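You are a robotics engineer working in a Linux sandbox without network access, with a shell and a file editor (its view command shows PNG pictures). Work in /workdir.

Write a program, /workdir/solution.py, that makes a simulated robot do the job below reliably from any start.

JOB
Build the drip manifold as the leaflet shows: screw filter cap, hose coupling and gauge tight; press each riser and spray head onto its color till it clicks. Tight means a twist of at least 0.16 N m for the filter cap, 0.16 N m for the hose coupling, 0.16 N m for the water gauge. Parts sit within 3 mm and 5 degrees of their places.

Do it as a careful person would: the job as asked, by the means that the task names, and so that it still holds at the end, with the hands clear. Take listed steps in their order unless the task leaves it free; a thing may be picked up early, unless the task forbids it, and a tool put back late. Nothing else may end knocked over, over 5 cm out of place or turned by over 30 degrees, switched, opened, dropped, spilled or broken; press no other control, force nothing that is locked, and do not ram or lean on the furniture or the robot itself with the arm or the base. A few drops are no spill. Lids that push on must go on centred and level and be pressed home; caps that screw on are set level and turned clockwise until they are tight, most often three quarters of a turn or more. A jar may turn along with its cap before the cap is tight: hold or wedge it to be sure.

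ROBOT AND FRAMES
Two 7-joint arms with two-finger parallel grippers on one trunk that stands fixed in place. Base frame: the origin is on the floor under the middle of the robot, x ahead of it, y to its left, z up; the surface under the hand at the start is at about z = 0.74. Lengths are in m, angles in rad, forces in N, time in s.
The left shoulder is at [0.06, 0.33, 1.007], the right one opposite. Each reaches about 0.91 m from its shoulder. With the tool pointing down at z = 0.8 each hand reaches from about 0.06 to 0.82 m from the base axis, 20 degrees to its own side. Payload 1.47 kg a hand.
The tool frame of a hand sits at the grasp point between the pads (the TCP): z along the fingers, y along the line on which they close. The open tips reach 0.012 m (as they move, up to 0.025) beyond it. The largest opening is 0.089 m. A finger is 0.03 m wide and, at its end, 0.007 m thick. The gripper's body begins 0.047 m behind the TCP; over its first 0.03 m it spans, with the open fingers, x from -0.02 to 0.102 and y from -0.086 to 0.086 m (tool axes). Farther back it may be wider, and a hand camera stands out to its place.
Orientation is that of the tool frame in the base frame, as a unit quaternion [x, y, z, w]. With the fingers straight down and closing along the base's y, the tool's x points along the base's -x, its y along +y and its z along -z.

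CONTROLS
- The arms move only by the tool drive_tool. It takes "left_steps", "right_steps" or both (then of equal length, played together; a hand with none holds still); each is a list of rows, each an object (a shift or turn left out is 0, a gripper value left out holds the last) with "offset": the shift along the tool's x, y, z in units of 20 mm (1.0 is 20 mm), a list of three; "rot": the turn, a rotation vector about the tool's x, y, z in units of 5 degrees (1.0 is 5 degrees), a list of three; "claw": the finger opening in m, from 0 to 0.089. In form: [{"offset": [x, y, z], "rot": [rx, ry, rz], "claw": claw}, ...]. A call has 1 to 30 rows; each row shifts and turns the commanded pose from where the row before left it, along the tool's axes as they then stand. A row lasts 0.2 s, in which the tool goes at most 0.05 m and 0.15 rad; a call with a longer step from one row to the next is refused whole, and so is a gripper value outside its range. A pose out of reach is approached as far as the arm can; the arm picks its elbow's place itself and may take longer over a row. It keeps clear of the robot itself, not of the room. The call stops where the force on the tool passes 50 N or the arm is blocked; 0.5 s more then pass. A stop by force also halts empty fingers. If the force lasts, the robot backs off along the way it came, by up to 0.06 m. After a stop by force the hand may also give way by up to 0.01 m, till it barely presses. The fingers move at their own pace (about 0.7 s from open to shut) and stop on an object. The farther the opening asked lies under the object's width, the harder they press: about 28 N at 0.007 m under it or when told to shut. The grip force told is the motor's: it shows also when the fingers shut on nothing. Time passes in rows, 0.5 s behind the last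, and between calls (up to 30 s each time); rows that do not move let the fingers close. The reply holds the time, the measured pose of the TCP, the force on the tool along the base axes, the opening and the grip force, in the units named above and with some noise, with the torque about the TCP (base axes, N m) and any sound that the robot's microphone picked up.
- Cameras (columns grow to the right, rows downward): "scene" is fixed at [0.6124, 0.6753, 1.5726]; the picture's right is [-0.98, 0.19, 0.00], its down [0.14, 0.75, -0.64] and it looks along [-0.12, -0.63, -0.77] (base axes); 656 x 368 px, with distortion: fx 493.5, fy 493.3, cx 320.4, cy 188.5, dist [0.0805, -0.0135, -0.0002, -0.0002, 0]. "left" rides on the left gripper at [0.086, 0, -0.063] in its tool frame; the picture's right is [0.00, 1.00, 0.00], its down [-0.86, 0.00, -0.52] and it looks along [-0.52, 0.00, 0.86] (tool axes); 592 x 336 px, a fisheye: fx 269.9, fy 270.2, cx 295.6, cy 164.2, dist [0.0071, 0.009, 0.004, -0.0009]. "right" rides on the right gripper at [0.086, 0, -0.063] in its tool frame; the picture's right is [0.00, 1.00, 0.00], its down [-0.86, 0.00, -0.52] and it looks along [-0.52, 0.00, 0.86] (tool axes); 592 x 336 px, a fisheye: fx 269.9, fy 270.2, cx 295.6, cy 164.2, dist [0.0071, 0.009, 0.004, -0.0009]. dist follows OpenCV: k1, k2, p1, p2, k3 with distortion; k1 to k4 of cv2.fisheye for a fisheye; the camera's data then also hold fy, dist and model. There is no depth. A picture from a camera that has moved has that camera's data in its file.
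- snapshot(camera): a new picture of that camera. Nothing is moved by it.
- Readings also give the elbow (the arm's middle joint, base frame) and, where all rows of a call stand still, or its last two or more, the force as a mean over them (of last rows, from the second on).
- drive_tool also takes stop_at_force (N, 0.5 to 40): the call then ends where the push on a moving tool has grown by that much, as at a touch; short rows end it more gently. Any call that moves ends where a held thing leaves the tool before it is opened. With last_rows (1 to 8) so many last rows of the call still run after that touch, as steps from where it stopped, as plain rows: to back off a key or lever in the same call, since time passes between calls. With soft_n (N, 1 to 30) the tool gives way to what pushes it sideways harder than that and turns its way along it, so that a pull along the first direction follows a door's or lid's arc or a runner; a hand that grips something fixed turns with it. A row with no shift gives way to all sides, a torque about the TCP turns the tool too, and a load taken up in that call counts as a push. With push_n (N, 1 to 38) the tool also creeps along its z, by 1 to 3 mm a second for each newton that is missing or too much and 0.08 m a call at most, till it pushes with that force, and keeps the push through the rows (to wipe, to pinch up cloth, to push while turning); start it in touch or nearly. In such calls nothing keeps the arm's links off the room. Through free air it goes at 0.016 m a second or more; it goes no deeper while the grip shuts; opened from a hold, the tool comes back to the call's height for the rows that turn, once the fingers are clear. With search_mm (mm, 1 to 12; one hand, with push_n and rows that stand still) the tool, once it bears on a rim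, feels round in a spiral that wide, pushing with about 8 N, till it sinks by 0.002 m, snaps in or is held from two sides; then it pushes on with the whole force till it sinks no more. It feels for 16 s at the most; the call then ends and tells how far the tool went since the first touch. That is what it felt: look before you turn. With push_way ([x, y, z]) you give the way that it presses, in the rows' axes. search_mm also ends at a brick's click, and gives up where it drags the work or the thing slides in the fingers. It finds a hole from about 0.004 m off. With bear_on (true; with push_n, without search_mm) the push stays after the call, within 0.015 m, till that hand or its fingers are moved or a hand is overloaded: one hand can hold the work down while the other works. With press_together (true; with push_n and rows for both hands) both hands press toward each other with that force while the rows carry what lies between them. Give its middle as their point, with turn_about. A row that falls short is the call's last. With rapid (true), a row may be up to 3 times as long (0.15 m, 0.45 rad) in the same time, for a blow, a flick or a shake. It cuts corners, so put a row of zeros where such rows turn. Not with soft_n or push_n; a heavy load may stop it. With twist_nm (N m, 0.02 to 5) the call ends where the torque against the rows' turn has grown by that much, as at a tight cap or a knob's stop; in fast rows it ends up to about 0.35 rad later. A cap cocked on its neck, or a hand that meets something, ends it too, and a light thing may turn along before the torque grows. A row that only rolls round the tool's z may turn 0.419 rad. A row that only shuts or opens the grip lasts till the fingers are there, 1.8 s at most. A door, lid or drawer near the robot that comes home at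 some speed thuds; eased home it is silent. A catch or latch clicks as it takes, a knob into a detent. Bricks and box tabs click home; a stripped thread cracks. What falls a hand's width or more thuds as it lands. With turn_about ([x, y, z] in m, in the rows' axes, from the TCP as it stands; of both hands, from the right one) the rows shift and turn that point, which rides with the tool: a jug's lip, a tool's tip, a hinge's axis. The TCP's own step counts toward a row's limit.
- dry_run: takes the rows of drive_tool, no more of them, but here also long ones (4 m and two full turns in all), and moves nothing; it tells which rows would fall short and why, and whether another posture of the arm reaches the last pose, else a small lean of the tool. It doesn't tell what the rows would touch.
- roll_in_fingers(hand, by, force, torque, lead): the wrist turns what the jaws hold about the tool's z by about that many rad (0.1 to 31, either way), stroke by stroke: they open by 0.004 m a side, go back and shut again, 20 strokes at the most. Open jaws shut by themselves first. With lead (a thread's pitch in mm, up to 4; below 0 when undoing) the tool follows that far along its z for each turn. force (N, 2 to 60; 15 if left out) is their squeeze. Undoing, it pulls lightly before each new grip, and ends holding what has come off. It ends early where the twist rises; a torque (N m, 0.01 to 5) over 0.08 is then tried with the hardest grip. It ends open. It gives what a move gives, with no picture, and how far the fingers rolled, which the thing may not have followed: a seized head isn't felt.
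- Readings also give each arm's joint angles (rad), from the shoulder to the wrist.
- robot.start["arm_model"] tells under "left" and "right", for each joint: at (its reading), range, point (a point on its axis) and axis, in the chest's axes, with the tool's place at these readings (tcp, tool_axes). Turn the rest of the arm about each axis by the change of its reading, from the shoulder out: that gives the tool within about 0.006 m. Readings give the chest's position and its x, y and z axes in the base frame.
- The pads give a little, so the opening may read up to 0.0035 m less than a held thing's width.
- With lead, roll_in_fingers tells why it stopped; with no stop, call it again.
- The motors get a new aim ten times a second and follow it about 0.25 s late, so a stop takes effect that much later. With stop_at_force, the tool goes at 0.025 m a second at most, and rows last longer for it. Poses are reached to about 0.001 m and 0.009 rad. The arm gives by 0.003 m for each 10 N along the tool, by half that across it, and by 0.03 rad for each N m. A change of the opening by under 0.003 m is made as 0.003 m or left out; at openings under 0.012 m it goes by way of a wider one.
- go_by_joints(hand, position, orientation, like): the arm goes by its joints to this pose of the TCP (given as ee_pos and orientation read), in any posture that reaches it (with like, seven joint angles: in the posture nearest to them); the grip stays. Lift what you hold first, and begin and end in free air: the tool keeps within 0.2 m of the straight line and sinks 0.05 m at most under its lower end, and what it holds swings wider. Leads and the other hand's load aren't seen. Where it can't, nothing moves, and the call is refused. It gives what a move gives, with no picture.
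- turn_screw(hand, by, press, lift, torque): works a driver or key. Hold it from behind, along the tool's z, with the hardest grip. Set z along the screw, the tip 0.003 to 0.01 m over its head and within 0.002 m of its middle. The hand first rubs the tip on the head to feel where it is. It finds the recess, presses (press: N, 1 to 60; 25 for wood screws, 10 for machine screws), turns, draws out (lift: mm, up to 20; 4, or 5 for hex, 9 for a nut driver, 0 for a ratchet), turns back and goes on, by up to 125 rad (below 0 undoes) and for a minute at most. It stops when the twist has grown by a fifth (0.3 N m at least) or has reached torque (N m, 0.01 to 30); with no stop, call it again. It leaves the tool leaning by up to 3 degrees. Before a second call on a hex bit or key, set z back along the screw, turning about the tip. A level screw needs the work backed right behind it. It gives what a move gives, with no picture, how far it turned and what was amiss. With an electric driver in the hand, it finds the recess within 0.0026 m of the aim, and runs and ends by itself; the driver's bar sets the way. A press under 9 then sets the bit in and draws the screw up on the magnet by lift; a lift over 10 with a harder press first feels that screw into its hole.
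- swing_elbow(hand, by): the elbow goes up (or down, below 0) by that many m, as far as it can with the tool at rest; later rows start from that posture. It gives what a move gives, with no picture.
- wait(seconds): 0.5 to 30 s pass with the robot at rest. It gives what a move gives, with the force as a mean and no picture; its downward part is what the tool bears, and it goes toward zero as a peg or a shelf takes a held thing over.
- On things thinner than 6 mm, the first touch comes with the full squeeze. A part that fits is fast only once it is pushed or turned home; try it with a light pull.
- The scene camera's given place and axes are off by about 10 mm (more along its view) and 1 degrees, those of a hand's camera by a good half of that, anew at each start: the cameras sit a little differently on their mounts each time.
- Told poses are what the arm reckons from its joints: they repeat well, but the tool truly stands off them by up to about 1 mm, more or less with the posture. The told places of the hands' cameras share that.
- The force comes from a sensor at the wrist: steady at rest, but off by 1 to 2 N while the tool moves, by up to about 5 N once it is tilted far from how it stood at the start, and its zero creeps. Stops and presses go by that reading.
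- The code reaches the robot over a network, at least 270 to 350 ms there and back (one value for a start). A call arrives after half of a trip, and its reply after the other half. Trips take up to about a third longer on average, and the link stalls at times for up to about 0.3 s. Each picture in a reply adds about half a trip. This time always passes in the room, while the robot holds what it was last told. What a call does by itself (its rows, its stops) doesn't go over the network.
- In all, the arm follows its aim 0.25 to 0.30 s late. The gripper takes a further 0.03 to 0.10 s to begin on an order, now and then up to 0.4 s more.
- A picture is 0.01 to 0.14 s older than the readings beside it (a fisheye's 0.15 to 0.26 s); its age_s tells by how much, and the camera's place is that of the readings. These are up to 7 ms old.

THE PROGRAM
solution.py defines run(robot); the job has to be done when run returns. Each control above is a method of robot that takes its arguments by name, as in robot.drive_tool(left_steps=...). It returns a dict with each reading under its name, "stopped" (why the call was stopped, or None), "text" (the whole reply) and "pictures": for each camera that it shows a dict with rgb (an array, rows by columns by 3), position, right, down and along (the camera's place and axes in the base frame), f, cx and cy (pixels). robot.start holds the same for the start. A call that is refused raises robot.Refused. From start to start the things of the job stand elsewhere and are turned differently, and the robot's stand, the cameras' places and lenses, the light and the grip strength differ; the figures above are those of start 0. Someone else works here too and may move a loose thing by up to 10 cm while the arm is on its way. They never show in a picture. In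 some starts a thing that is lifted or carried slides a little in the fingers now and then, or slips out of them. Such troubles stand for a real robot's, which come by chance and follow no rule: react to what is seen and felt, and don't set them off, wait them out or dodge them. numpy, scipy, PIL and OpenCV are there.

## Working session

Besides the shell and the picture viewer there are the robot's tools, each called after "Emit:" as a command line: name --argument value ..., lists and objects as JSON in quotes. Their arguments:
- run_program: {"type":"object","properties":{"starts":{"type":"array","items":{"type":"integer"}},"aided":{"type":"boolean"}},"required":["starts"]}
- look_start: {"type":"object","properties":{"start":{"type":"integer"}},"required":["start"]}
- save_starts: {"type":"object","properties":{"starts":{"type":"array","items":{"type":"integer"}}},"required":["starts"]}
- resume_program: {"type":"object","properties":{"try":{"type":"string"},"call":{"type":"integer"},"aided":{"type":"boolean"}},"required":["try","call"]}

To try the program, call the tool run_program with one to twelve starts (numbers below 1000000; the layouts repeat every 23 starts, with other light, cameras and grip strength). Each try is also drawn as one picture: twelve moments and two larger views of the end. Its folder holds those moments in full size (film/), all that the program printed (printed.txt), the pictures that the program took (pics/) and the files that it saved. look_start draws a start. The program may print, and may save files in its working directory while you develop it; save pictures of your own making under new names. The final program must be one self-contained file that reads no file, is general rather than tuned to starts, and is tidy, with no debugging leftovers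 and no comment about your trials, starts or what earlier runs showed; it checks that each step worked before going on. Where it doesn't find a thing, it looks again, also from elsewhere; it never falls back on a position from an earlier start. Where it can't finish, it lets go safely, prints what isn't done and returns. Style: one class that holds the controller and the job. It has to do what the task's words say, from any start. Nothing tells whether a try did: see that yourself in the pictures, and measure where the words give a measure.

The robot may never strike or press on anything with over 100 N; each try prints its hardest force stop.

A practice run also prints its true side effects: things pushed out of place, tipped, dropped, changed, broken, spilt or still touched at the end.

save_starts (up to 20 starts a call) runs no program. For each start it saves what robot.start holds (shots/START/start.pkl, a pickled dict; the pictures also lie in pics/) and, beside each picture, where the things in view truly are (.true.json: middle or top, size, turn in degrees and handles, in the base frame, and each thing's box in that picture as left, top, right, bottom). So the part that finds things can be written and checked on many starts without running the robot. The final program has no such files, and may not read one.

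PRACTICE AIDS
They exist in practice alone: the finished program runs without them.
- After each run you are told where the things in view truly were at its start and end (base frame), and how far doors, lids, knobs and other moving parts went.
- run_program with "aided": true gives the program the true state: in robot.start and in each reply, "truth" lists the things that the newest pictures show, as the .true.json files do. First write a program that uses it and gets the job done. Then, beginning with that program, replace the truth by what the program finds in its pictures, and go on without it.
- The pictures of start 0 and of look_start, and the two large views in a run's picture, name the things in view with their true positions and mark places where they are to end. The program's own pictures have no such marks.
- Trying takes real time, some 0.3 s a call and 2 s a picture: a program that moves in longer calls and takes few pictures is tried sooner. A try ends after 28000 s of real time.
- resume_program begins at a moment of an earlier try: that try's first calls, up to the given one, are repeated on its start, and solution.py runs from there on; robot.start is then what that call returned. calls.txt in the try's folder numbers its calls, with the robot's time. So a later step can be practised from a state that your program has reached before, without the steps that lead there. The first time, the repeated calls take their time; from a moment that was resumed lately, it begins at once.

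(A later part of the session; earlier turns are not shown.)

```bash
cd /workdir && wc -l src/*.py && cat mk.sh
```

```text
  182 src/a_geometry.py
  160 src/b2_parts.py
   78 src/b_shapes.py
  276 src/c_vision.py
  239 src/d_finding.py
  374 src/e_motion.py
  407 src/f_job.py
 1716 total
#!/bin/bash
# mk.sh [final | RUN CALL]
cd /workdir
cat src/a_geometry.py src/b_shapes.py src/b2_parts.py src/c_vision.py src/d_finding.py src/e_motion.py src/f_job.py > core.py
if [ "$1" = final ]; then cp core.py solution.py; else
 { cat core.py; if [ -n "$1" ]; then echo "RESUME,CALL='$(ls -d /workdir/runs/$1*|head -1)',$2"; else echo "RESUME=None"; fi; cat dev/debug.py; [ -n "$3" ] && cat dev/$3.py; } > solution.py; fi
python3 -m py_compile solution.py && wc -l core.py
```

```bash
cd /workdir && cat src/e_motion.py
```

```text
# ---------------------------------------------------------------- the controller and the job

FAINT, FOUND, SURE = 0.37, 0.45, 0.58
TIGHT = 0.2
TURN = 2 * np.pi
LOOKOUTS = {'left': ((-320, 60), (-100, -130), (-330, -40)), 'right': ((320, 60), (100, -130), (330, -40))}


class Assembler:
    """Drives the two arms and builds the manifold. A step that fails raises RuntimeError."""

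    def __init__(self, robot):
        self.robot = robot
        self.state = robot.start
        self.arms = {hand: arm_from(robot.start, hand) for hand in HANDS}
        self.mounts = {hand: np.eye(4) for hand in HANDS}
        self.parts = kit()
        self.manifold = None
        self.fixtures = []
        self.clutter = np.full(MAP_SIZE, 125, np.int16)
        self.table = None
        self.held = None
        self.fumbled = None
        self.clicked = False
        self.looks = 0
        self.poorest_match = 0.26

    # ------------------------------------------------------------ readings and calls

    def tool(self, hand):
        turn = Rotation.from_quat(self.state[hand + '_orientation']).as_rotvec()
        return pose(1000 * (self.state[hand + '_ee_pos'] - TABLE), turn)

    def joints(self, hand):
        """The joint angles; of the two sets that bend the shoulder alike, the one with less twist."""
        joints = np.array(self.state[hand + '_joint angles'])
        if abs(joints[2]) > np.pi / 2 and abs(joints[0]) > np.pi / 2:
            joints[:3] = joints[:3] * (1, -1, 1) - np.pi * np.sign(joints[:3]) * (1, 0, 1)
        return joints

    def opening(self, hand):
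        return 1000 * self.state[hand + '_width']

    def force(self, hand):
        return np.array(self.state[hand + '_wrist_force'])

    def twist(self, hand):
        return self.state[hand + '_torque'][2]

    def drive(self, hand, rows, **options):
        """Play the rows; tell why they were stopped, if they were."""
        for first in range(0, len(rows), 30):
            self.state = self.robot.drive_tool(**{hand + '_steps': rows[first:first + 30]}, **options)
            self.clicked |= any(line.startswith('heard') and ('snap' in line or 'click' in line)
                                for line in self.state['text'].splitlines())
            if self.state['stopped']:
                break
        if self.held and self.opening(self.held.hand) < 0.6 * self.held.width:
            part, self.held = self.held.part, None
            part.state, part.at, self.fumbled = 'lost', self.tool(hand), hand
            raise RuntimeError(f'the {part.name} slipped from the fingers')
        return self.state['stopped']

    def move(self, hand, goal, start=None, step=45.0, **options):
        """Go straight to the goal and come to rest."""
        start = self.tool(hand) if start is None else start
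        return self.drive(hand, rows_along(divided([start, goal], step)) + [{}], **options)

    def lift(self, hand, by):
        self.move(hand, raised(self.tool(hand), by), step=20)

    def grip(self, hand, opening):
        self.drive(hand, [{'claw': min(opening, OPEN) / 1000}])

    def push_down(self, hand, force, bias):
        """Press straight down while giving way to the sides."""
        way = -self.tool(hand)[2, :3]
        self.drive(hand, [{}] * 6, push_n=float(np.clip(force + bias, 1, 38)), push_way=way.tolist(), soft_n=1)

    def snapshot(self, hand):
        picture = picture_from(self.robot.snapshot(camera=hand)['pictures'][hand], hand, self.opening(hand))
        picture.camera = picture.told @ self.mounts[hand]
        return picture

    # ------------------------------------------------------------ what stands where

    def assembly(self):
        """The shape of the manifold with the parts that are fast on it, in its own axes."""
        return MANIFOLD + [moved([part.piece], pose((part.port, 0, part.home)))[0]
                           for part in self.parts if part.state == 'done']

    def loose_things(self, but=None):
        return self.fixtures + [moved([part.piece], part.at)[0] for part in self.parts
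                                if part is not but and part.state in ('loose', 'set')]

    def things(self, but=None):
        return moved(self.assembly(), self.manifold) + self.loose_things(but)

    def relief(self, but=None, clutter=True):
        return widened(np.maximum(heights_of(self.things(but)), self.clutter * clutter))

    def over_port(self, part, height):
        return self.manifold @ pose((part.port, 0, height))

    # ------------------------------------------------------------ getting about

    def crowding(self, maps, tools, opening):
        """A cost for how near the hand comes to things at each pose; inf where it would touch."""
        return (nearness(maps, apply(tools, finger_points(opening)), 2, 6, True)
                + nearness(maps, apply(tools, body_points(opening)), 6, 16))

    def postures(self, hand, maps, tools, headroom=0.0):
        """For each tool pose the best joint angles that also reach that much higher, and their cost."""
        arm, now = self.arms[hand], self.joints(hand)
        aim = place_of(tools) - arm.points[0]
        seeds = np.tile([[0, 0.3, 0, 1.7, 0, 1.2, 0], [0, 0.3, 0, 2.0, 1.9, 1.2, 0],
                         [0, 0.3, 0, 2.0, -1.9, 1.2, 0], [*now[:6], 0]], (len(tools), 1, 1))
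        seeds[:, :3, 0] = np.arctan2(aim[:, 1], aim[:, 0])[:, None] * arm.axes[0, 2]
        goals = np.repeat(tools, 4, 0)
        joints, reached = backward(arm, goals, seeds.reshape(-1, 7))
        cost = nearness(maps, link_points(arm, joints), 56, 80)
        if headroom:
            joints, higher = backward(arm, raised(goals, headroom), joints, 8)
            reached &= higher
        strain = np.maximum(np.abs(joints - (0, 0.3, 0, 1.65, 0, 1.3, 0)) - (1.5, 0.7, 0.7, 0.85, 2.4, 0.8, 2.5), 0)
        cost += 3 * strain.sum(1) + 0.15 * np.abs(joints - now).max(1) + np.where(reached, 0, np.inf)
        best = cost.reshape(-1, 4).argmin(1) + 4 * np.arange(len(tools))
        return joints[best], cost[best]

    def choices(self, hand, maps, tools, opening, headroom):
        """The joints above, and the cost of, every tool pose of an array."""
        flat = tools.reshape(-1, 4, 4)
        tips = apply(flat, grid((-15, 15), (-opening / 2 - 7, opening / 2 + 7), (fingertip(opening),)))
        joints, cost = np.zeros((len(flat), 7)), np.full(len(flat), np.inf)
        upright = np.flatnonzero((flat[:, 2, 2] < 0.2) & (tips[..., 2].min(1) > 0.5))
        for batch in np.array_split(upright, len(upright) // 500 + 1):
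            cost[batch] = self.crowding(maps, flat[batch], opening)
            clear = batch[np.isfinite(cost[batch])]
            if len(clear):
                joints[clear], posture = self.postures(hand, maps, flat[clear], headroom)
                cost[clear] += posture
        return joints.reshape(*tools.shape[:-2], 7), cost.reshape(tools.shape[:-2])

    def grasps(self, hand, maps, places, holds, opening, headroom, step=15):
        """The best way round for the hand, for a part at each of the places in each of the holds."""
        tools = places[:, None, None] @ about(Z, np.arange(0, 360, step)) @ inverse(holds)[:, None]
        joints, cost = self.choices(hand, maps, tools, opening, headroom)
        best = (*np.indices(cost.shape[:2]), cost.argmin(2))
        return Record(tools=tools[best], joints=joints[best], cost=cost[best])

    def routes(self, hand, maps, goal, joints):
        """Clear paths to the goal that follow an even change of the joints, the best first."""
        arm, start, now = self.arms[hand], self.tool(hand), self.joints(hand)
        trial = forward(arm, np.linspace(now, joints, 13))[0]
        shifts, turns = gap(trial[:-1], trial[1:])
        along = np.linspace(now, joints, int(12 * max(shifts.max() / 43, turns.max() / 7.5)) + 2)
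        direct = np.array([start, *forward(arm, along[1:-1])[0], goal])
        inward = unit((arm.points[0] - place_of(direct)) * (1, 1, 0))
        solid = [finger_points(self.opening(hand)), body_points(self.opening(hand))]
        if self.held and self.held.hand == hand:
            solid.append(apply(self.held.hold, convex_bits(self.held.part.piece)[:, ::2].reshape(-1, 3)))
        found = []
        for level in (0, 80, 110, 140, 170, 200, 235, 270, 310, 350):
            rise = np.maximum(level - direct[:, 2, 3], 0)
            over, bent = raised(direct, rise), along
            for _ in range(7):
                bent, reached = backward(arm, over, bent, 6)
                reached |= rise == 0
                if reached.all():
                    break
                over = pose(15 * inward * ~reached[:, None]) @ over
            else:
                over = raised(direct, rise)
            path = divided([start, *over, goal])
            path = path[np.append(True, np.abs(np.diff(path, axis=0)).max((1, 2)) > 1e-6)]
            points = apply(divided([raised(start, rise[0]), *over, goal], 12, 0.07)[1:], np.vstack(solid))
            if not intrusion(maps, points, 2).any():
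                near = ((intrusion(maps, points, 16) > 0) + 5 * (intrusion(maps, points, 6) > 0)
                        + 1 * (points[..., 2].min(1) < 55)).sum()
                near += 5 * (intrusion(maps, link_points(arm, bent), 56) > 0).sum()
                found.append((near + level / 200 + 1000 * (not reached.all()), path))
        return [path for _, path in sorted(found, key=lambda entry: entry[0])]

    def follow(self, hand, maps, goal, joints):
        """Go along the best clear path that the arm can do; tell whether there was one."""
        if np.abs(joints - self.joints(hand)).max() < 1.5 and np.less(gap(self.tool(hand), goal), (12, 12)).all():
            return not self.move(hand, goal)
        for path in self.routes(hand, maps, goal, joints):
            coarse = path[np.unique(np.linspace(0, len(path) - 1, 31).round().astype(int))]
            if 'fall short' not in self.robot.dry_run(**{hand + '_steps': rows_along(coarse)})['text']:
                stopped = self.drive(hand, rows_along(path) + [{}])
                if stopped or np.greater(gap(self.tool(hand), goal), (10, 5)).any():
                    raise RuntimeError(f'the {hand} hand did not arrive ({stopped})')
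                return True
        return False

    def travel(self, hand, maps, goal, joints, opening=None):
        """Take the hand through free air to the goal, if need be by a detour, and set the fingers' opening."""
        if opening is not None and opening < self.opening(hand) - 3:
            self.grip(hand, opening)
        if not self.follow(hand, maps, goal, joints):
            self.park(hand)
            self.set_opening(hand, opening)
            if not self.follow(hand, maps, goal, joints):
                raise RuntimeError(f'the {hand} hand has no clear way')
        self.set_opening(hand, opening)

    def set_opening(self, hand, opening):
        if opening is not None and abs(opening - self.opening(hand)) > 1:
            self.grip(hand, opening)

    def park(self, hand):
        """Take the hand out to its own side, and undo any twist that its shoulder has gathered."""
        shoulder, maps = self.arms[hand].points[0], self.relief(clutter=self.table is None)
        goal = pose((shoulder[0] + 230, 1.45 * shoulder[1], 330)) @ about(Z, 90 * np.sign(shoulder[1])) @ POINTING_DOWN
        joints = self.postures(hand, maps, goal[None])[0][0]
        if gap(self.tool(hand), goal)[0] > 30 and not self.follow(hand, maps, goal, joints):
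            raise RuntimeError(f'the {hand} hand has no clear way aside')
        if abs(self.state[hand + '_joint angles'][2]) > 1.6:
            self.state = self.robot.go_by_joints(
                hand=hand, position=(place_of(goal) / 1000 + TABLE).tolist(),
                orientation=Rotation.from_matrix(goal[:3, :3]).as_quat().tolist(), like=joints.tolist())

    def make_way_for(self, hand):
        self.park(HANDS[1 - HANDS.index(hand)])

    # ------------------------------------------------------------ looking

    def view(self, hand, target, distance, yaw=None, pitch=10):
        """Pictures, one or none, of the target from about this distance and direction."""
        self.make_way_for(hand)
        maps = self.relief()
        angles = grid(np.arange(0, 360, 15), (-20, -10, 0, 10, 20, 30, 40))
        tools = about(Z, angles[:, 0]) @ POINTING_DOWN @ about(Y, angles[:, 1])
        tools = pose(target - place_of(tools @ CAMERA @ pose(distance * Z))) @ tools
        sight = target + np.linspace(0.3, 1, 30)[:, None] * (place_of(tools @ CAMERA) - target)[:, None]
        solid = apply(tools, np.vstack([finger_points(OPEN), body_points(OPEN)]))
        joints, cost = self.postures(hand, maps, tools)
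        cost += np.abs(angles[:, 1] - pitch) / 15
        if yaw is not None:
            cost += np.abs((angles[:, 0] - yaw + 180) % 360 - 180) / 15
        cost[(intrusion(maps, sight, 0) > 0) | (intrusion(maps, solid, 16) > 0)] = np.inf
        for k in np.argsort(cost)[:min(3, np.isfinite(cost).sum())]:
            try:
                self.travel(hand, maps, tools[k], joints[k])
                return [self.snapshot(hand)]
            except RuntimeError as setback:
                print(f'Trying another viewpoint: {setback}.')
        return []

    def nearest_hand(self, place):
        return min(HANDS, key=lambda hand: length(self.arms[hand].points[0] - place))

    def on_bench(self, x, y, height):
        return place_of(self.manifold @ pose((x, y, height)))

    def adopt(self, pictures, reaches):
        """Fit the manifold and the cameras' mounts to the pictures, and keep them if they match."""
        manifold, changes, score = calibrate(pictures, self.manifold, reaches)
        if score > 0.35:
            self.manifold = manifold
            self.mounts = {hand: self.mounts[hand] @ changes[hand] for hand in HANDS}
            for picture in pictures:
                picture.camera = picture.told @ self.mounts[picture.hand]
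        return score > 0.35

    def find_manifold(self):
        """Find the manifold from where the hands stand, else from higher up and other sides."""
        pictures = [picture_from(self.state['pictures'][hand], hand, self.opening(hand)) for hand in HANDS]
        for shift, turn in (((60, 0, 70), 40), ((60, 0, 0), 50), ((-120, 60, 0), 45), (None, None)):
            for picture in pictures:
                read_paints(picture)
            self.manifold = rough_manifold(pictures)
            if self.adopt(pictures, (8, 5, 3, 2)):
                return pictures
            for hand, side in zip(HANDS, (1, -1)) if shift else ():
                tool = self.tool(hand)
                self.move(hand, pose(place_of(tool) + np.multiply(shift, (1, side, 1)))
                          @ about(Z, side * turn) @ pose(-place_of(tool)) @ tool)
                pictures.append(self.snapshot(hand))
        self.manifold = None
        raise RuntimeError('the manifold is nowhere to be seen')

    def survey(self):
        """Look at the bench from many sides: this tells how the cameras sit and where all things are."""
        pictures = self.find_manifold()
        self.fixtures = leaflets(pictures, self.manifold)
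        for hand, side, middle in zip(HANDS, (1, -1), (-20, 70)):
            close = self.on_bench(middle, 0, 85)
            far = [self.on_bench(x, y, 130) for x, y in LOOKOUTS[hand]]
            for target, distance, yaw, pitch in ((close, 180, 15, 0), (far[0], 200, 45, 10), (close, 170, 90, 20),
                                                 (far[1], 220, 90, 25), (far[2], 200, 135, 15),
                                                 (close, 180, 180, 25), (close, 180, 255, 5)):
                pictures += self.view(hand, target, distance, side * yaw, pitch)
        if not (self.adopt(pictures, (10, 6, 3, 2)) and self.adopt(pictures[2:], (2, 2))):
            raise RuntimeError('the pictures of the manifold do not agree')
        for picture in pictures:
            read_paints(picture)
        self.fixtures = leaflets(pictures, self.manifold)
        for picture in pictures:
            read_paints(picture, self.things())
        self.table = table_and_clutter(pictures, self.things())[0]
        for part in self.parts:
            self.spot(part, pictures)
        self.fixtures += blocks(pictures, self.parts, self.things())
        self.clutter = table_and_clutter(pictures, self.things())[1]

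    def spot(self, part, pictures, least=FOUND):
        """Search the pictures for the part, on the table or else on the board; tell whether it is there.

        What lay on the table while the part was known to be elsewhere is not the part.
        """
        others = self.things(part)
        ground = heights_of(others)[::2, ::2]
        strangers = grown(grown(self.clutter[::2, ::2] > 0, -4), 20) & part.known
        in_reach = np.any([length(SPOTS - arm.points[0]) < 900 for arm in self.arms.values()], 0)
        on_table = grown(grown(self.table, 68), -52) & in_reach & ~strangers
        score, at = search(part, pictures, others, (ground < 20) & on_table)
        if score < SURE:
            score, at = best_of([(score, at), search(part, pictures, others, (16 < ground) & (ground < 20), 18)])
        if score > least:
            part.state, part.at, part.known = 'loose', at, part.known or score > SURE
        return score > least

    def look_for(self, part):
        """Look for a lost part, first round where it last was, then all over the bench; tell if it is found."""
        targets = [self.on_bench(x, y, 130) for x, y in [(0, 0), *LOOKOUTS['left'], *LOOKOUTS['right']]]
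        if part.at is not None:
            last = place_of(part.at) * (1, 1, 0) + 130 * Z
            targets = [last, last] + sorted(targets, key=lambda target: length(target - last))
        pictures = []
        for target in targets:
            hand, self.looks = self.nearest_hand(target), self.looks + 1
            for picture in self.view(hand, target, 190, (20 + self.looks * 97 % 200) * (1 if hand == 'left' else -1)):
                read_paints(picture, moved(self.assembly(), self.manifold) + self.fixtures)
                pictures.append(picture)
                if self.spot(part, pictures, SURE):
                    self.review(pictures)
                    return True
        return self.spot(part, pictures)

    def review(self, pictures):
        """Search anew for any loose part that the pictures no longer show in its place."""
        for part in self.parts:
            if part.state == 'loose':
                others = self.things(part)
                showing = [picture for picture in pictures if sees(picture, middle_of(part, part.at), others)]
                if showing and settle(part, part.at, showing, others)[0] < 0.25:
                    self.spot(part, pictures)

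    def check_manifold(self, picture):
        """Follow the manifold, which may have slid; tell whether the picture showed it near its place.

        If not, the hand goes to look from above. Where that shows it unmoved, such a poor match is let pass in future.
        """
        held = moved([self.held.part.piece], picture.tool @ self.held.hold) if self.held else []
        match, at = refit(self.assembly(), self.manifold, [picture], self.loose_things() + held)
        near = match >= self.poorest_match
        if not near:
            pictures = [picture] + self.view(picture.hand, self.on_bench(0, 0, 130), 220)
            for picture in pictures:
                read_paints(picture)
            score, at = refit(self.assembly(), rough_manifold(pictures), pictures[-1:], ())
            if score < 0.3:
                raise RuntimeError('the manifold is not where it was')
            if gap(at, self.manifold)[0] < 6:
                self.poorest_match = 0.7 * match
        for part in self.parts:
            if part.state == 'set':
                part.at = at @ inverse(self.manifold) @ part.at
        self.manifold = at
        return near
```

```bash
cd /workdir && cat src/f_job.py
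```

```text
    # ------------------------------------------------------------ picking a part up

    def plans(self, part, maps, places):
        """For each hand: the holds, the ways to pick the part at the places, and the cost of setting it on."""
        holds, cost = holds_for(part, places[0])
        opening, seat = part.width + 11, self.over_port(part, part.seat)[None]
        for hand in HANDS:
            picks = self.grasps(hand, maps, places, holds, opening, 65, 15 if abs(places[0, 2, 2]) > 0.9 else 180)
            sets = self.grasps(hand, maps, seat, holds, opening, part.rim - part.seat + 25)
            yield Record(hand=hand, holds=holds, picks=picks, cost=picks.cost + cost, onward=sets.cost,
                         width=part.width, opening=opening)

    def makeshifts(self, part, maps):
        """Like plans, but for a part in a tight spot, with less to spare; they lead only to a better place."""
        maps = {**maps, 2: maps[0], 6: maps[2]}
        for width, holds, cost in makeshift_holds(part):
            for hand in HANDS:
                picks = self.grasps(hand, maps, part.at[None], holds, width + 7, 65, 10)
                yield Record(hand=hand, holds=holds, picks=picks, cost=picks.cost + cost,
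                             onward=np.full(picks.cost.shape, np.inf), width=width, opening=width + 7)

    def choose_pick(self, part):
        """The best way to pick the part; one that cannot go on to its port counts as a long detour."""
        for clutter in (True, False):
            maps = self.relief(part, clutter)
            for plans in (self.plans(part, maps, part.at[None]), self.makeshifts(part, maps)):
                merit, k, plan = best_of((-cost, k, plan) for plan in plans
                                         for k, cost in enumerate((plan.cost + np.minimum(plan.onward, 7))[0]))
                if np.isfinite(merit):
                    return Record(part=part, hand=plan.hand, width=plan.width, opening=plan.opening, clutter=clutter,
                                  hold=plan.holds[k], tool=plan.picks.tools[0, k], joints=plan.picks.joints[0, k],
                                  direct=plan.onward[0, k] < 7)
        part.state = 'lost'
        raise RuntimeError(f'there is no room to grasp the {part.name}')

    def sight(self, part, hand):
        """Look at the part from close by; the picture, if the part lay as expected."""
        picture, expected, others = self.snapshot(hand), part.at, self.things(part)
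        score, at = confirm(part, expected, picture, others)
        unmoved = length(middle_of(part, at) - middle_of(part, expected)) < 7 and at[:3, 2] @ expected[:3, 2] > 0.96
        if score < (FAINT if unmoved else FOUND):
            read_paints(picture, moved(self.assembly(), self.manifold) + self.fixtures)
            part.state = 'lost'
            if self.spot(part, [picture], SURE):
                self.review([picture])
            raise RuntimeError(f'the {part.name} is not where it was')
        part.at = at
        return picture if unmoved else None

    def take_hold(self, way):
        """Shut the fingers, and draw back unless they find the width that is due."""
        self.grip(way.hand, 0)
        if not -3 < self.opening(way.hand) - way.width < 3.5:
            self.grip(way.hand, way.opening)
            self.lift(way.hand, 50)
            raise RuntimeError(f'the fingers missed the {way.part.name}')

    def pick(self, part):
        way = self.choose_pick(part)
        hand, grasp = way.hand, inverse(part.at) @ way.tool
        self.make_way_for(hand)
        self.travel(hand, self.relief(clutter=way.clutter), raised(way.tool, 65), way.joints, way.opening)
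        for height in (24, 0):
            picture = self.sight(part, hand)
            if picture is None:
                return self.lift(hand, 0 if height else 40)
            if self.move(hand, raised(part.at @ grasp, height), picture.tool, step=10, stop_at_force=5):
                self.lift(hand, 50)
                raise RuntimeError(f'the fingers met something beside the {part.name}')
        self.take_hold(way)
        way.hold = inverse(self.snapshot(hand).tool) @ part.at
        self.held, part.state, part.known = way, 'held', True
        self.lift(hand, 55)

    def check_hold(self, picture):
        """Follow the part if it has slid.

        The camera sees that only across its line of sight; the rest follows from what has been downward.
        """
        part, hold = self.held.part, self.held.hold
        sight = unit(middle_of(part, hold) - place_of(CAMERA))
        across, ends = np.cross(Y, sight), np.outer((0, part.top), Z)
        ways = np.array([3 * across, Y, 0.3 * sight])
        score, seen = refit_hold(part, hold, picture, ways)
        for by in (-8, 8, 14):
            other_score, other = refit_hold(part, pose(by * Z) @ hold, picture, ways)
            if other_score > max(score + 0.15, FOUND):
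                score, seen = other_score, other
        shift = (middle_of(part, seen) - middle_of(part, hold)) * (score > 0.3)
        if score > 0.3 and np.abs((apply(seen, ends) - apply(hold, ends)) @ across).max() > 1.3:
            downs = [way for way in (Z, -picture.tool[2, :3]) if (shift @ across) * (way @ across) > 0.4]
            way = np.sum(downs or [Z], 0)
            slid = pose(way * (shift @ across) / (way @ across)) @ hold
            self.held.hold = refit_hold(part, slid, picture, np.diag((0.3 if part.top < 50 else 2, 1, 3)))[1]
        else:
            self.held.hold = pose(shift * Y) @ hold

    def choose_place(self, maps):
        """Where to put the held part so that it can be taken to its port; the hand's pose and joints there."""
        held, part = self.held, self.held.part
        spots = pose(free_places(self.table, maps, 0.5 * part.top + 32, self.on_bench(part.port, -130, 0)))
        rests = [rest for rest in part.rests if floor_under(part, rest) < 1 and rest[2, 2] > -0.9]
        if part.at[2, 2] < -0.9:
            rests.append(resting(part.piece, 108))
        groups, options = [part.at[None]], []
        if len(spots):
            groups += [(spots[:, None] @ spins_of(rest, 30)).reshape(-1, 4, 4) for rest in rests]
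        for places in groups:
            puts = [self.grasps(held.hand, maps, raised(places, drop), held.hold[None], held.opening, 60, 10)
                    for drop in (2, 9)]
            if any(np.isfinite(put.cost).any() for put in puts):
                onward = np.min([(plan.cost + plan.onward).min(1) for plan in self.plans(part, maps, places)], 0)
                for put, extra in zip(puts, (0, 10)):
                    cost = put.cost[:, 0] + np.minimum(onward, 30) + extra + 20 * (places is groups[0])
                    options += zip(-cost, places, put.tools[:, 0], put.joints[:, 0])
        if not options:
            raise RuntimeError(f'there is no room to put the {part.name} down')
        return best_of(options)[1:]

    def put_down(self):
        maps, hand = self.relief(), self.held.hand
        place, tool, joints = self.choose_place(maps)
        self.travel(hand, maps, raised(tool, 60), joints)
        self.move(hand, raised(tool, 10))
        self.move(hand, raised(tool, -10), step=3, stop_at_force=3)
        self.release('loose', place, 60)

    def empty(self, hand, part):
        """Open the hand just above a free place, in case the part is caught in it."""
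        maps = self.relief()
        spots = free_places(self.table, maps, 90, self.on_bench(0, -110, 0))
        way = self.grasps(hand, maps, pose(spots + 30 * Z), POINTING_DOWN[None], OPEN, 60)
        if not np.isfinite(way.cost).any():
            raise RuntimeError(f'there is no room to empty the {hand} hand')
        k = way.cost.argmin()
        self.make_way_for(hand)
        self.travel(hand, maps, raised(way.tools[k, 0], 60), way.joints[k, 0])
        self.move(hand, way.tools[k, 0], step=5, stop_at_force=3)
        self.grip(hand, OPEN)
        self.lift(hand, 60)
        part.at = pose(spots[k])

    def find_again(self, part):
        """Find a lost part; one that slipped may also have lodged between the fingers."""
        hand, self.fumbled = self.fumbled, None
        if hand:
            self.lift(hand, 40)
            if self.opening(hand) < 2 and self.look_for(part):
                return
            self.empty(hand, part)
        if not self.look_for(part):
            raise RuntimeError(f'the {part.name} is nowhere to be seen')

    def release(self, state, at, rise):
        held, self.held = self.held, None
        held.part.state, held.part.at = state, at
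        self.grip(held.hand, held.opening)
        self.lift(held.hand, rise)

    # ------------------------------------------------------------ setting a part on its port

    def foot(self):
        return place_of(self.tool(self.held.hand) @ self.held.hold)

    def set_on(self, part):
        held, hand = self.held, self.held.hand
        maps, rise = self.relief(), part.rim - part.seat + 25
        way = self.grasps(hand, maps, self.over_port(part, part.seat)[None], held.hold[None], held.opening, rise)
        if not held.direct or not np.isfinite(way.cost[0, 0]):
            return self.put_down()
        self.travel(hand, maps, raised(way.tools[0, 0], rise), way.joints[0, 0])
        for offset in np.vstack([0 * X, 1.7 * about(Z, np.array([0, 180, 60, 240, 120, 300]))[:, :3, 0]]):
            for height in (5, 3.5) if not offset.any() else (4,):
                picture = self.snapshot(hand)
                self.check_hold(picture)
                if not self.check_manifold(picture):
                    return
                place = place_of(self.over_port(part, part.rim + height)) + offset
                goal = stood_on(picture.tool @ held.hold, place) @ inverse(held.hold)
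                if gap(goal, picture.tool)[1] > 8:
                    return
                touched = self.move(hand, goal, picture.tool, step=8, stop_at_force=4)
                if touched:
                    break
            if not touched and self.sink(part):
                part.turned = 0.0
                return self.release('set', self.over_port(part, self.foot()[2]), 45)
            self.lift(hand, max(part.rim - self.foot()[2], 0) + 20)
        self.lift(hand, 20)
        held.direct = False
        if part.piece is CAP:
            # Its two ends look alike, so it is likely the wrong way round.
            held.hold, part.at = np.array([held.hold, part.at]) @ pose(part.top * Z, np.pi * X)
        raise RuntimeError(f'the {part.name} does not go onto its port')

    def sink(self, part):
        """Push the held part into its seat; tell whether it went in."""
        hand = self.held.hand
        bias, self.clicked = self.force(hand)[2], False
        self.push_down(hand, 5, bias)
        if part.pitch:
            return self.foot()[2] < part.seat + 2
        for force, least in ((10, -2), (16, 1.5)):
            if part.seat + 1 < self.foot()[2] < part.rim - least:
                self.push_down(hand, force, bias)
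        return self.foot()[2] < (part.rim + part.seat) / 2

    def inspect(self, part, hand):
        """Make sure from above that the part stands on its port."""
        picture = self.snapshot(hand)
        if not self.check_manifold(picture):
            raise RuntimeError('the manifold has moved')
        score, at = settle(part, part.at, [picture], self.things(part), (4, 2, 2), 2.0)
        if score < 0.3 or length(place_of(at) - place_of(part.at)) > 6:
            part.state = 'lost'
            raise RuntimeError(f'the {part.name} is not on its port')
        return picture

    # ------------------------------------------------------------ making a part fast

    def press(self, part):
        """Press the part home with the shut fingertips."""
        maps, tip = self.relief(part), fingertip(0)
        angles = grid(np.arange(0, 360, 15), (0, -16, 16, -28, 28))
        tools = about(Z, angles[:, 0]) @ POINTING_DOWN @ about(X, angles[:, 1])
        corners = tip * Z - 6 * np.sign(tools[:, 2, 1].round(3))[:, None] * Y
        tools = tools @ pose(-corners)
        options = []
        for hand in HANDS:
            joints, cost = self.choices(hand, maps, pose(place_of(self.over_port(part, part.home + part.top))) @ tools, 0, 45)
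            cost += np.abs(angles[:, 1]) / 16 + (gap(self.tool(hand), part.at)[0] > 200)
            options.append((cost.min(), hand, cost.argmin(), joints[cost.argmin()]))
        cost, hand, k, joints = min(options, key=lambda option: option[0])
        if not np.isfinite(cost):
            raise RuntimeError(f'there is no room to press the {part.name}')

        def over_top(height):
            return pose(place_of(self.over_port(part, height + part.top))) @ tools[k]

        self.make_way_for(hand)
        self.travel(hand, self.relief(), over_top(part.home + 45), joints, 40)
        picture = self.inspect(part, hand)
        self.grip(hand, 0)
        idle = self.force(hand)
        self.move(hand, over_top(part.at[2, 3] + 3), picture.tool, step=10, stop_at_force=4)
        level = over_top(part.home + 3)[2, 3]
        depth = self.bear_down(hand, idle, level)
        if self.clicked and self.tool(hand)[2, 3] < level:
            part.state = 'done'
        self.lift(hand, 35 + depth)
        if part.state != 'done':
            raise RuntimeError(f'the {part.name} has not clicked')

    def bear_down(self, hand, idle, level):
        """Press in small steps till it has clicked below the level; tell how far the hand's aim went down.

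        The arm bends under the load, so its aim is steered against any sideways drift or force.
        """
        start, aim, load = self.tool(hand), np.zeros(3), 0
        while load < 42 and aim[2] > -50 and not (self.clicked and self.tool(hand)[2, 3] < level):
            step = 3 if load < 28 else 1.5
            stray = place_of(self.tool(hand) - start) - 0.25 * (self.force(hand) - idle) * (load > 2)
            aside = (aim - 0.8 * stray) * (1 + step / max(-aim[2], 9) * (load > 2))
            last, aim = aim, np.append(aside[:2], aim[2] - step)
            if self.drive(hand, rows_along(pose([last, aim]) @ start) + [{}]):
                break
            load = (self.force(hand) - idle)[2]
        return -aim[2]

    def choose_stroke(self, part):
        """The hand, hold, first pose and angle of the longest easy clockwise stroke round the part."""
        maps, options = self.relief(part), []
        spins = about(Z, -np.arange(0, 720, 10))
        for hand in HANDS:
            for slant in (0, -15, 15, -30, 30):
                hold = turning_hold(part, slant)
                tools = self.over_port(part, part.home) @ spins @ inverse(hold)
                joints, cost = self.choices(hand, maps, tools[:36], part.width + 9, part.seat - part.home + 25)
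                joints, fine = np.tile(joints, (2, 1)), np.tile((cost < 5) & (np.abs(joints[:, 6]) < 2.7), 2)
                links = fine[:-1] & fine[1:] & (np.abs(np.diff(joints[:, 6])) < 0.6)
                runs = [np.append(links[first:first + 30], False).argmin() for first in range(36)]
                first = np.argmax(runs)
                options.append((runs[first] - abs(slant) / 8, runs[first], Record(
                    part=part, hand=hand, width=part.width, opening=part.width + 9, hold=hold, direct=True,
                    spin=spins[first], joints=joints[first], angle=np.radians(10 * runs[first]))))
        _, run, stroke = max(options, key=lambda option: option[0] + 100 * (option[1] >= 4))
        if run < 4:
            raise RuntimeError(f'there is no room to turn the {part.name}')
        return stroke

    def turn(self, stroke, angle, **options):
        """Turn the hand clockwise round the part's axis; tell how far it went and if it was stopped."""
        count = int(abs(angle) / (0.3 if stroke.hold[2, 2] < -0.999 else 0.14)) + 1
        before = self.tool(stroke.hand)
        move = stroke.hold @ pose(turn=-angle / count * Z) @ inverse(stroke.hold)
        stopped = self.drive(stroke.hand, rows_along(np.array([np.eye(4), move])) * count, **options)
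        went = -turn_of(self.tool(stroke.hand) @ inverse(before))[2]
        return (went + 0.3) % TURN - 0.3 if stopped else angle, stopped

    def wind(self, part, stroke, resisting):
        """One stroke with the part gripped, in small steps once it resists; the angle, and if it still resists."""
        hand, went = stroke.hand, 0.0
        self.lift(hand, -part.pitch * stroke.angle / TURN)
        if not resisting:
            went, resisting = self.turn(stroke, stroke.angle, twist_nm=0.08)
        while resisting and went < stroke.angle and self.twist(hand) - stroke.idle < TIGHT + 0.03:
            went += self.turn(stroke, 0.06)[0]
            resisting = self.twist(hand) - stroke.idle > 0.04 or went < 0.3
        return went, resisting

    def screw(self, part):
        """Turn the part down stroke by stroke till it is tight; take it off again if it jams or never takes."""
        stroke = self.choose_stroke(part)
        hand = stroke.hand

        def first_pose(foot):
            return self.over_port(part, foot) @ stroke.spin @ inverse(stroke.hold)

        self.make_way_for(hand)
        self.travel(hand, self.relief(), first_pose(part.seat + 25), stroke.joints, stroke.opening)
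        picture = self.inspect(part, hand)
        if self.move(hand, first_pose(part.at[2, 3]), picture.tool, step=10, stop_at_force=5):
            self.lift(hand, 30)
            raise RuntimeError(f'the fingers met something beside the {part.name}')
        resisting = False
        while True:
            stroke.idle = self.twist(hand)
            self.take_hold(stroke)
            went, resisting = self.wind(part, stroke, resisting)
            part.turned += went
            part.at = self.over_port(part, max(part.seat - part.pitch * part.turned / TURN, part.home))
            twist = self.twist(hand)
            self.grip(hand, stroke.opening)
            tight = twist - self.twist(hand) > TIGHT
            if tight or part.turned > 7 * TURN:
                break
            self.turn(stroke, -went)
            self.move(hand, first_pose(part.at[2, 3]))
        if not tight or part.turned < TURN:
            self.take_off(part, stroke, went)
            raise RuntimeError(f'the {part.name} does not run down its thread')
        part.state = 'done'
        self.lift(hand, 45)

    def take_off(self, part, stroke, angle):
        """Turn the part back and lift it off its port, unless the thread holds it."""
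        self.take_hold(stroke)
        self.turn(stroke, -angle)
        part.turned -= angle
        self.held, part.state = stroke, 'held'
        if self.move(stroke.hand, raised(self.tool(stroke.hand), 25), step=2, stop_at_force=3):
            self.release('set', part.at, 45)

    # ------------------------------------------------------------ the job

    def advance(self, part):
        """Do the next step for the part."""
        if part.state == 'lost':
            self.find_again(part)
        elif part.state == 'loose':
            self.pick(part)
        elif part.state == 'held':
            self.set_on(part)
        elif part.pitch:
            self.screw(part)
        elif part.seat > part.home:
            self.press(part)
        else:
            self.inspect(part, min(HANDS, key=lambda hand: gap(self.tool(hand), part.at)[0]))
            part.state = 'done'

    def attempt(self, step, *arguments):
        """Try a step; tell whether it went through."""
        try:
            step(*arguments)
        except (RuntimeError, self.robot.Refused) as setback:
            print(f'Setback: {setback}.')
            return False
        return True

    def fit(self, part):
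        """Work on the part till it is fast, or for as long as there is hope; tell whether it is fast."""
        patience = 45
        while part.state != 'done' and patience > 0:
            patience -= 1 if self.attempt(self.advance, part) else 4
        return part.state == 'done'

    def let_go(self):
        """Lower the held part onto whatever is under it, and open the fingers."""
        self.move(self.held.hand, raised(self.tool(self.held.hand), -400), step=5, stop_at_force=3)
        self.release('lost', None, 80)

    def build(self):
        if self.attempt(self.survey):
            all(self.fit(part) for part in self.parts)
        for step in (self.put_down, self.let_go):
            if self.held:
                self.attempt(step)
        for hand in HANDS if self.manifold is not None else ():
            self.attempt(self.park, hand)
        left = [part.name for part in self.parts if part.state != 'done']
        print('Not done: ' + ', '.join(left) + '.' if left else 'The manifold is built.')


def run(robot):
    Assembler(robot).build()
```

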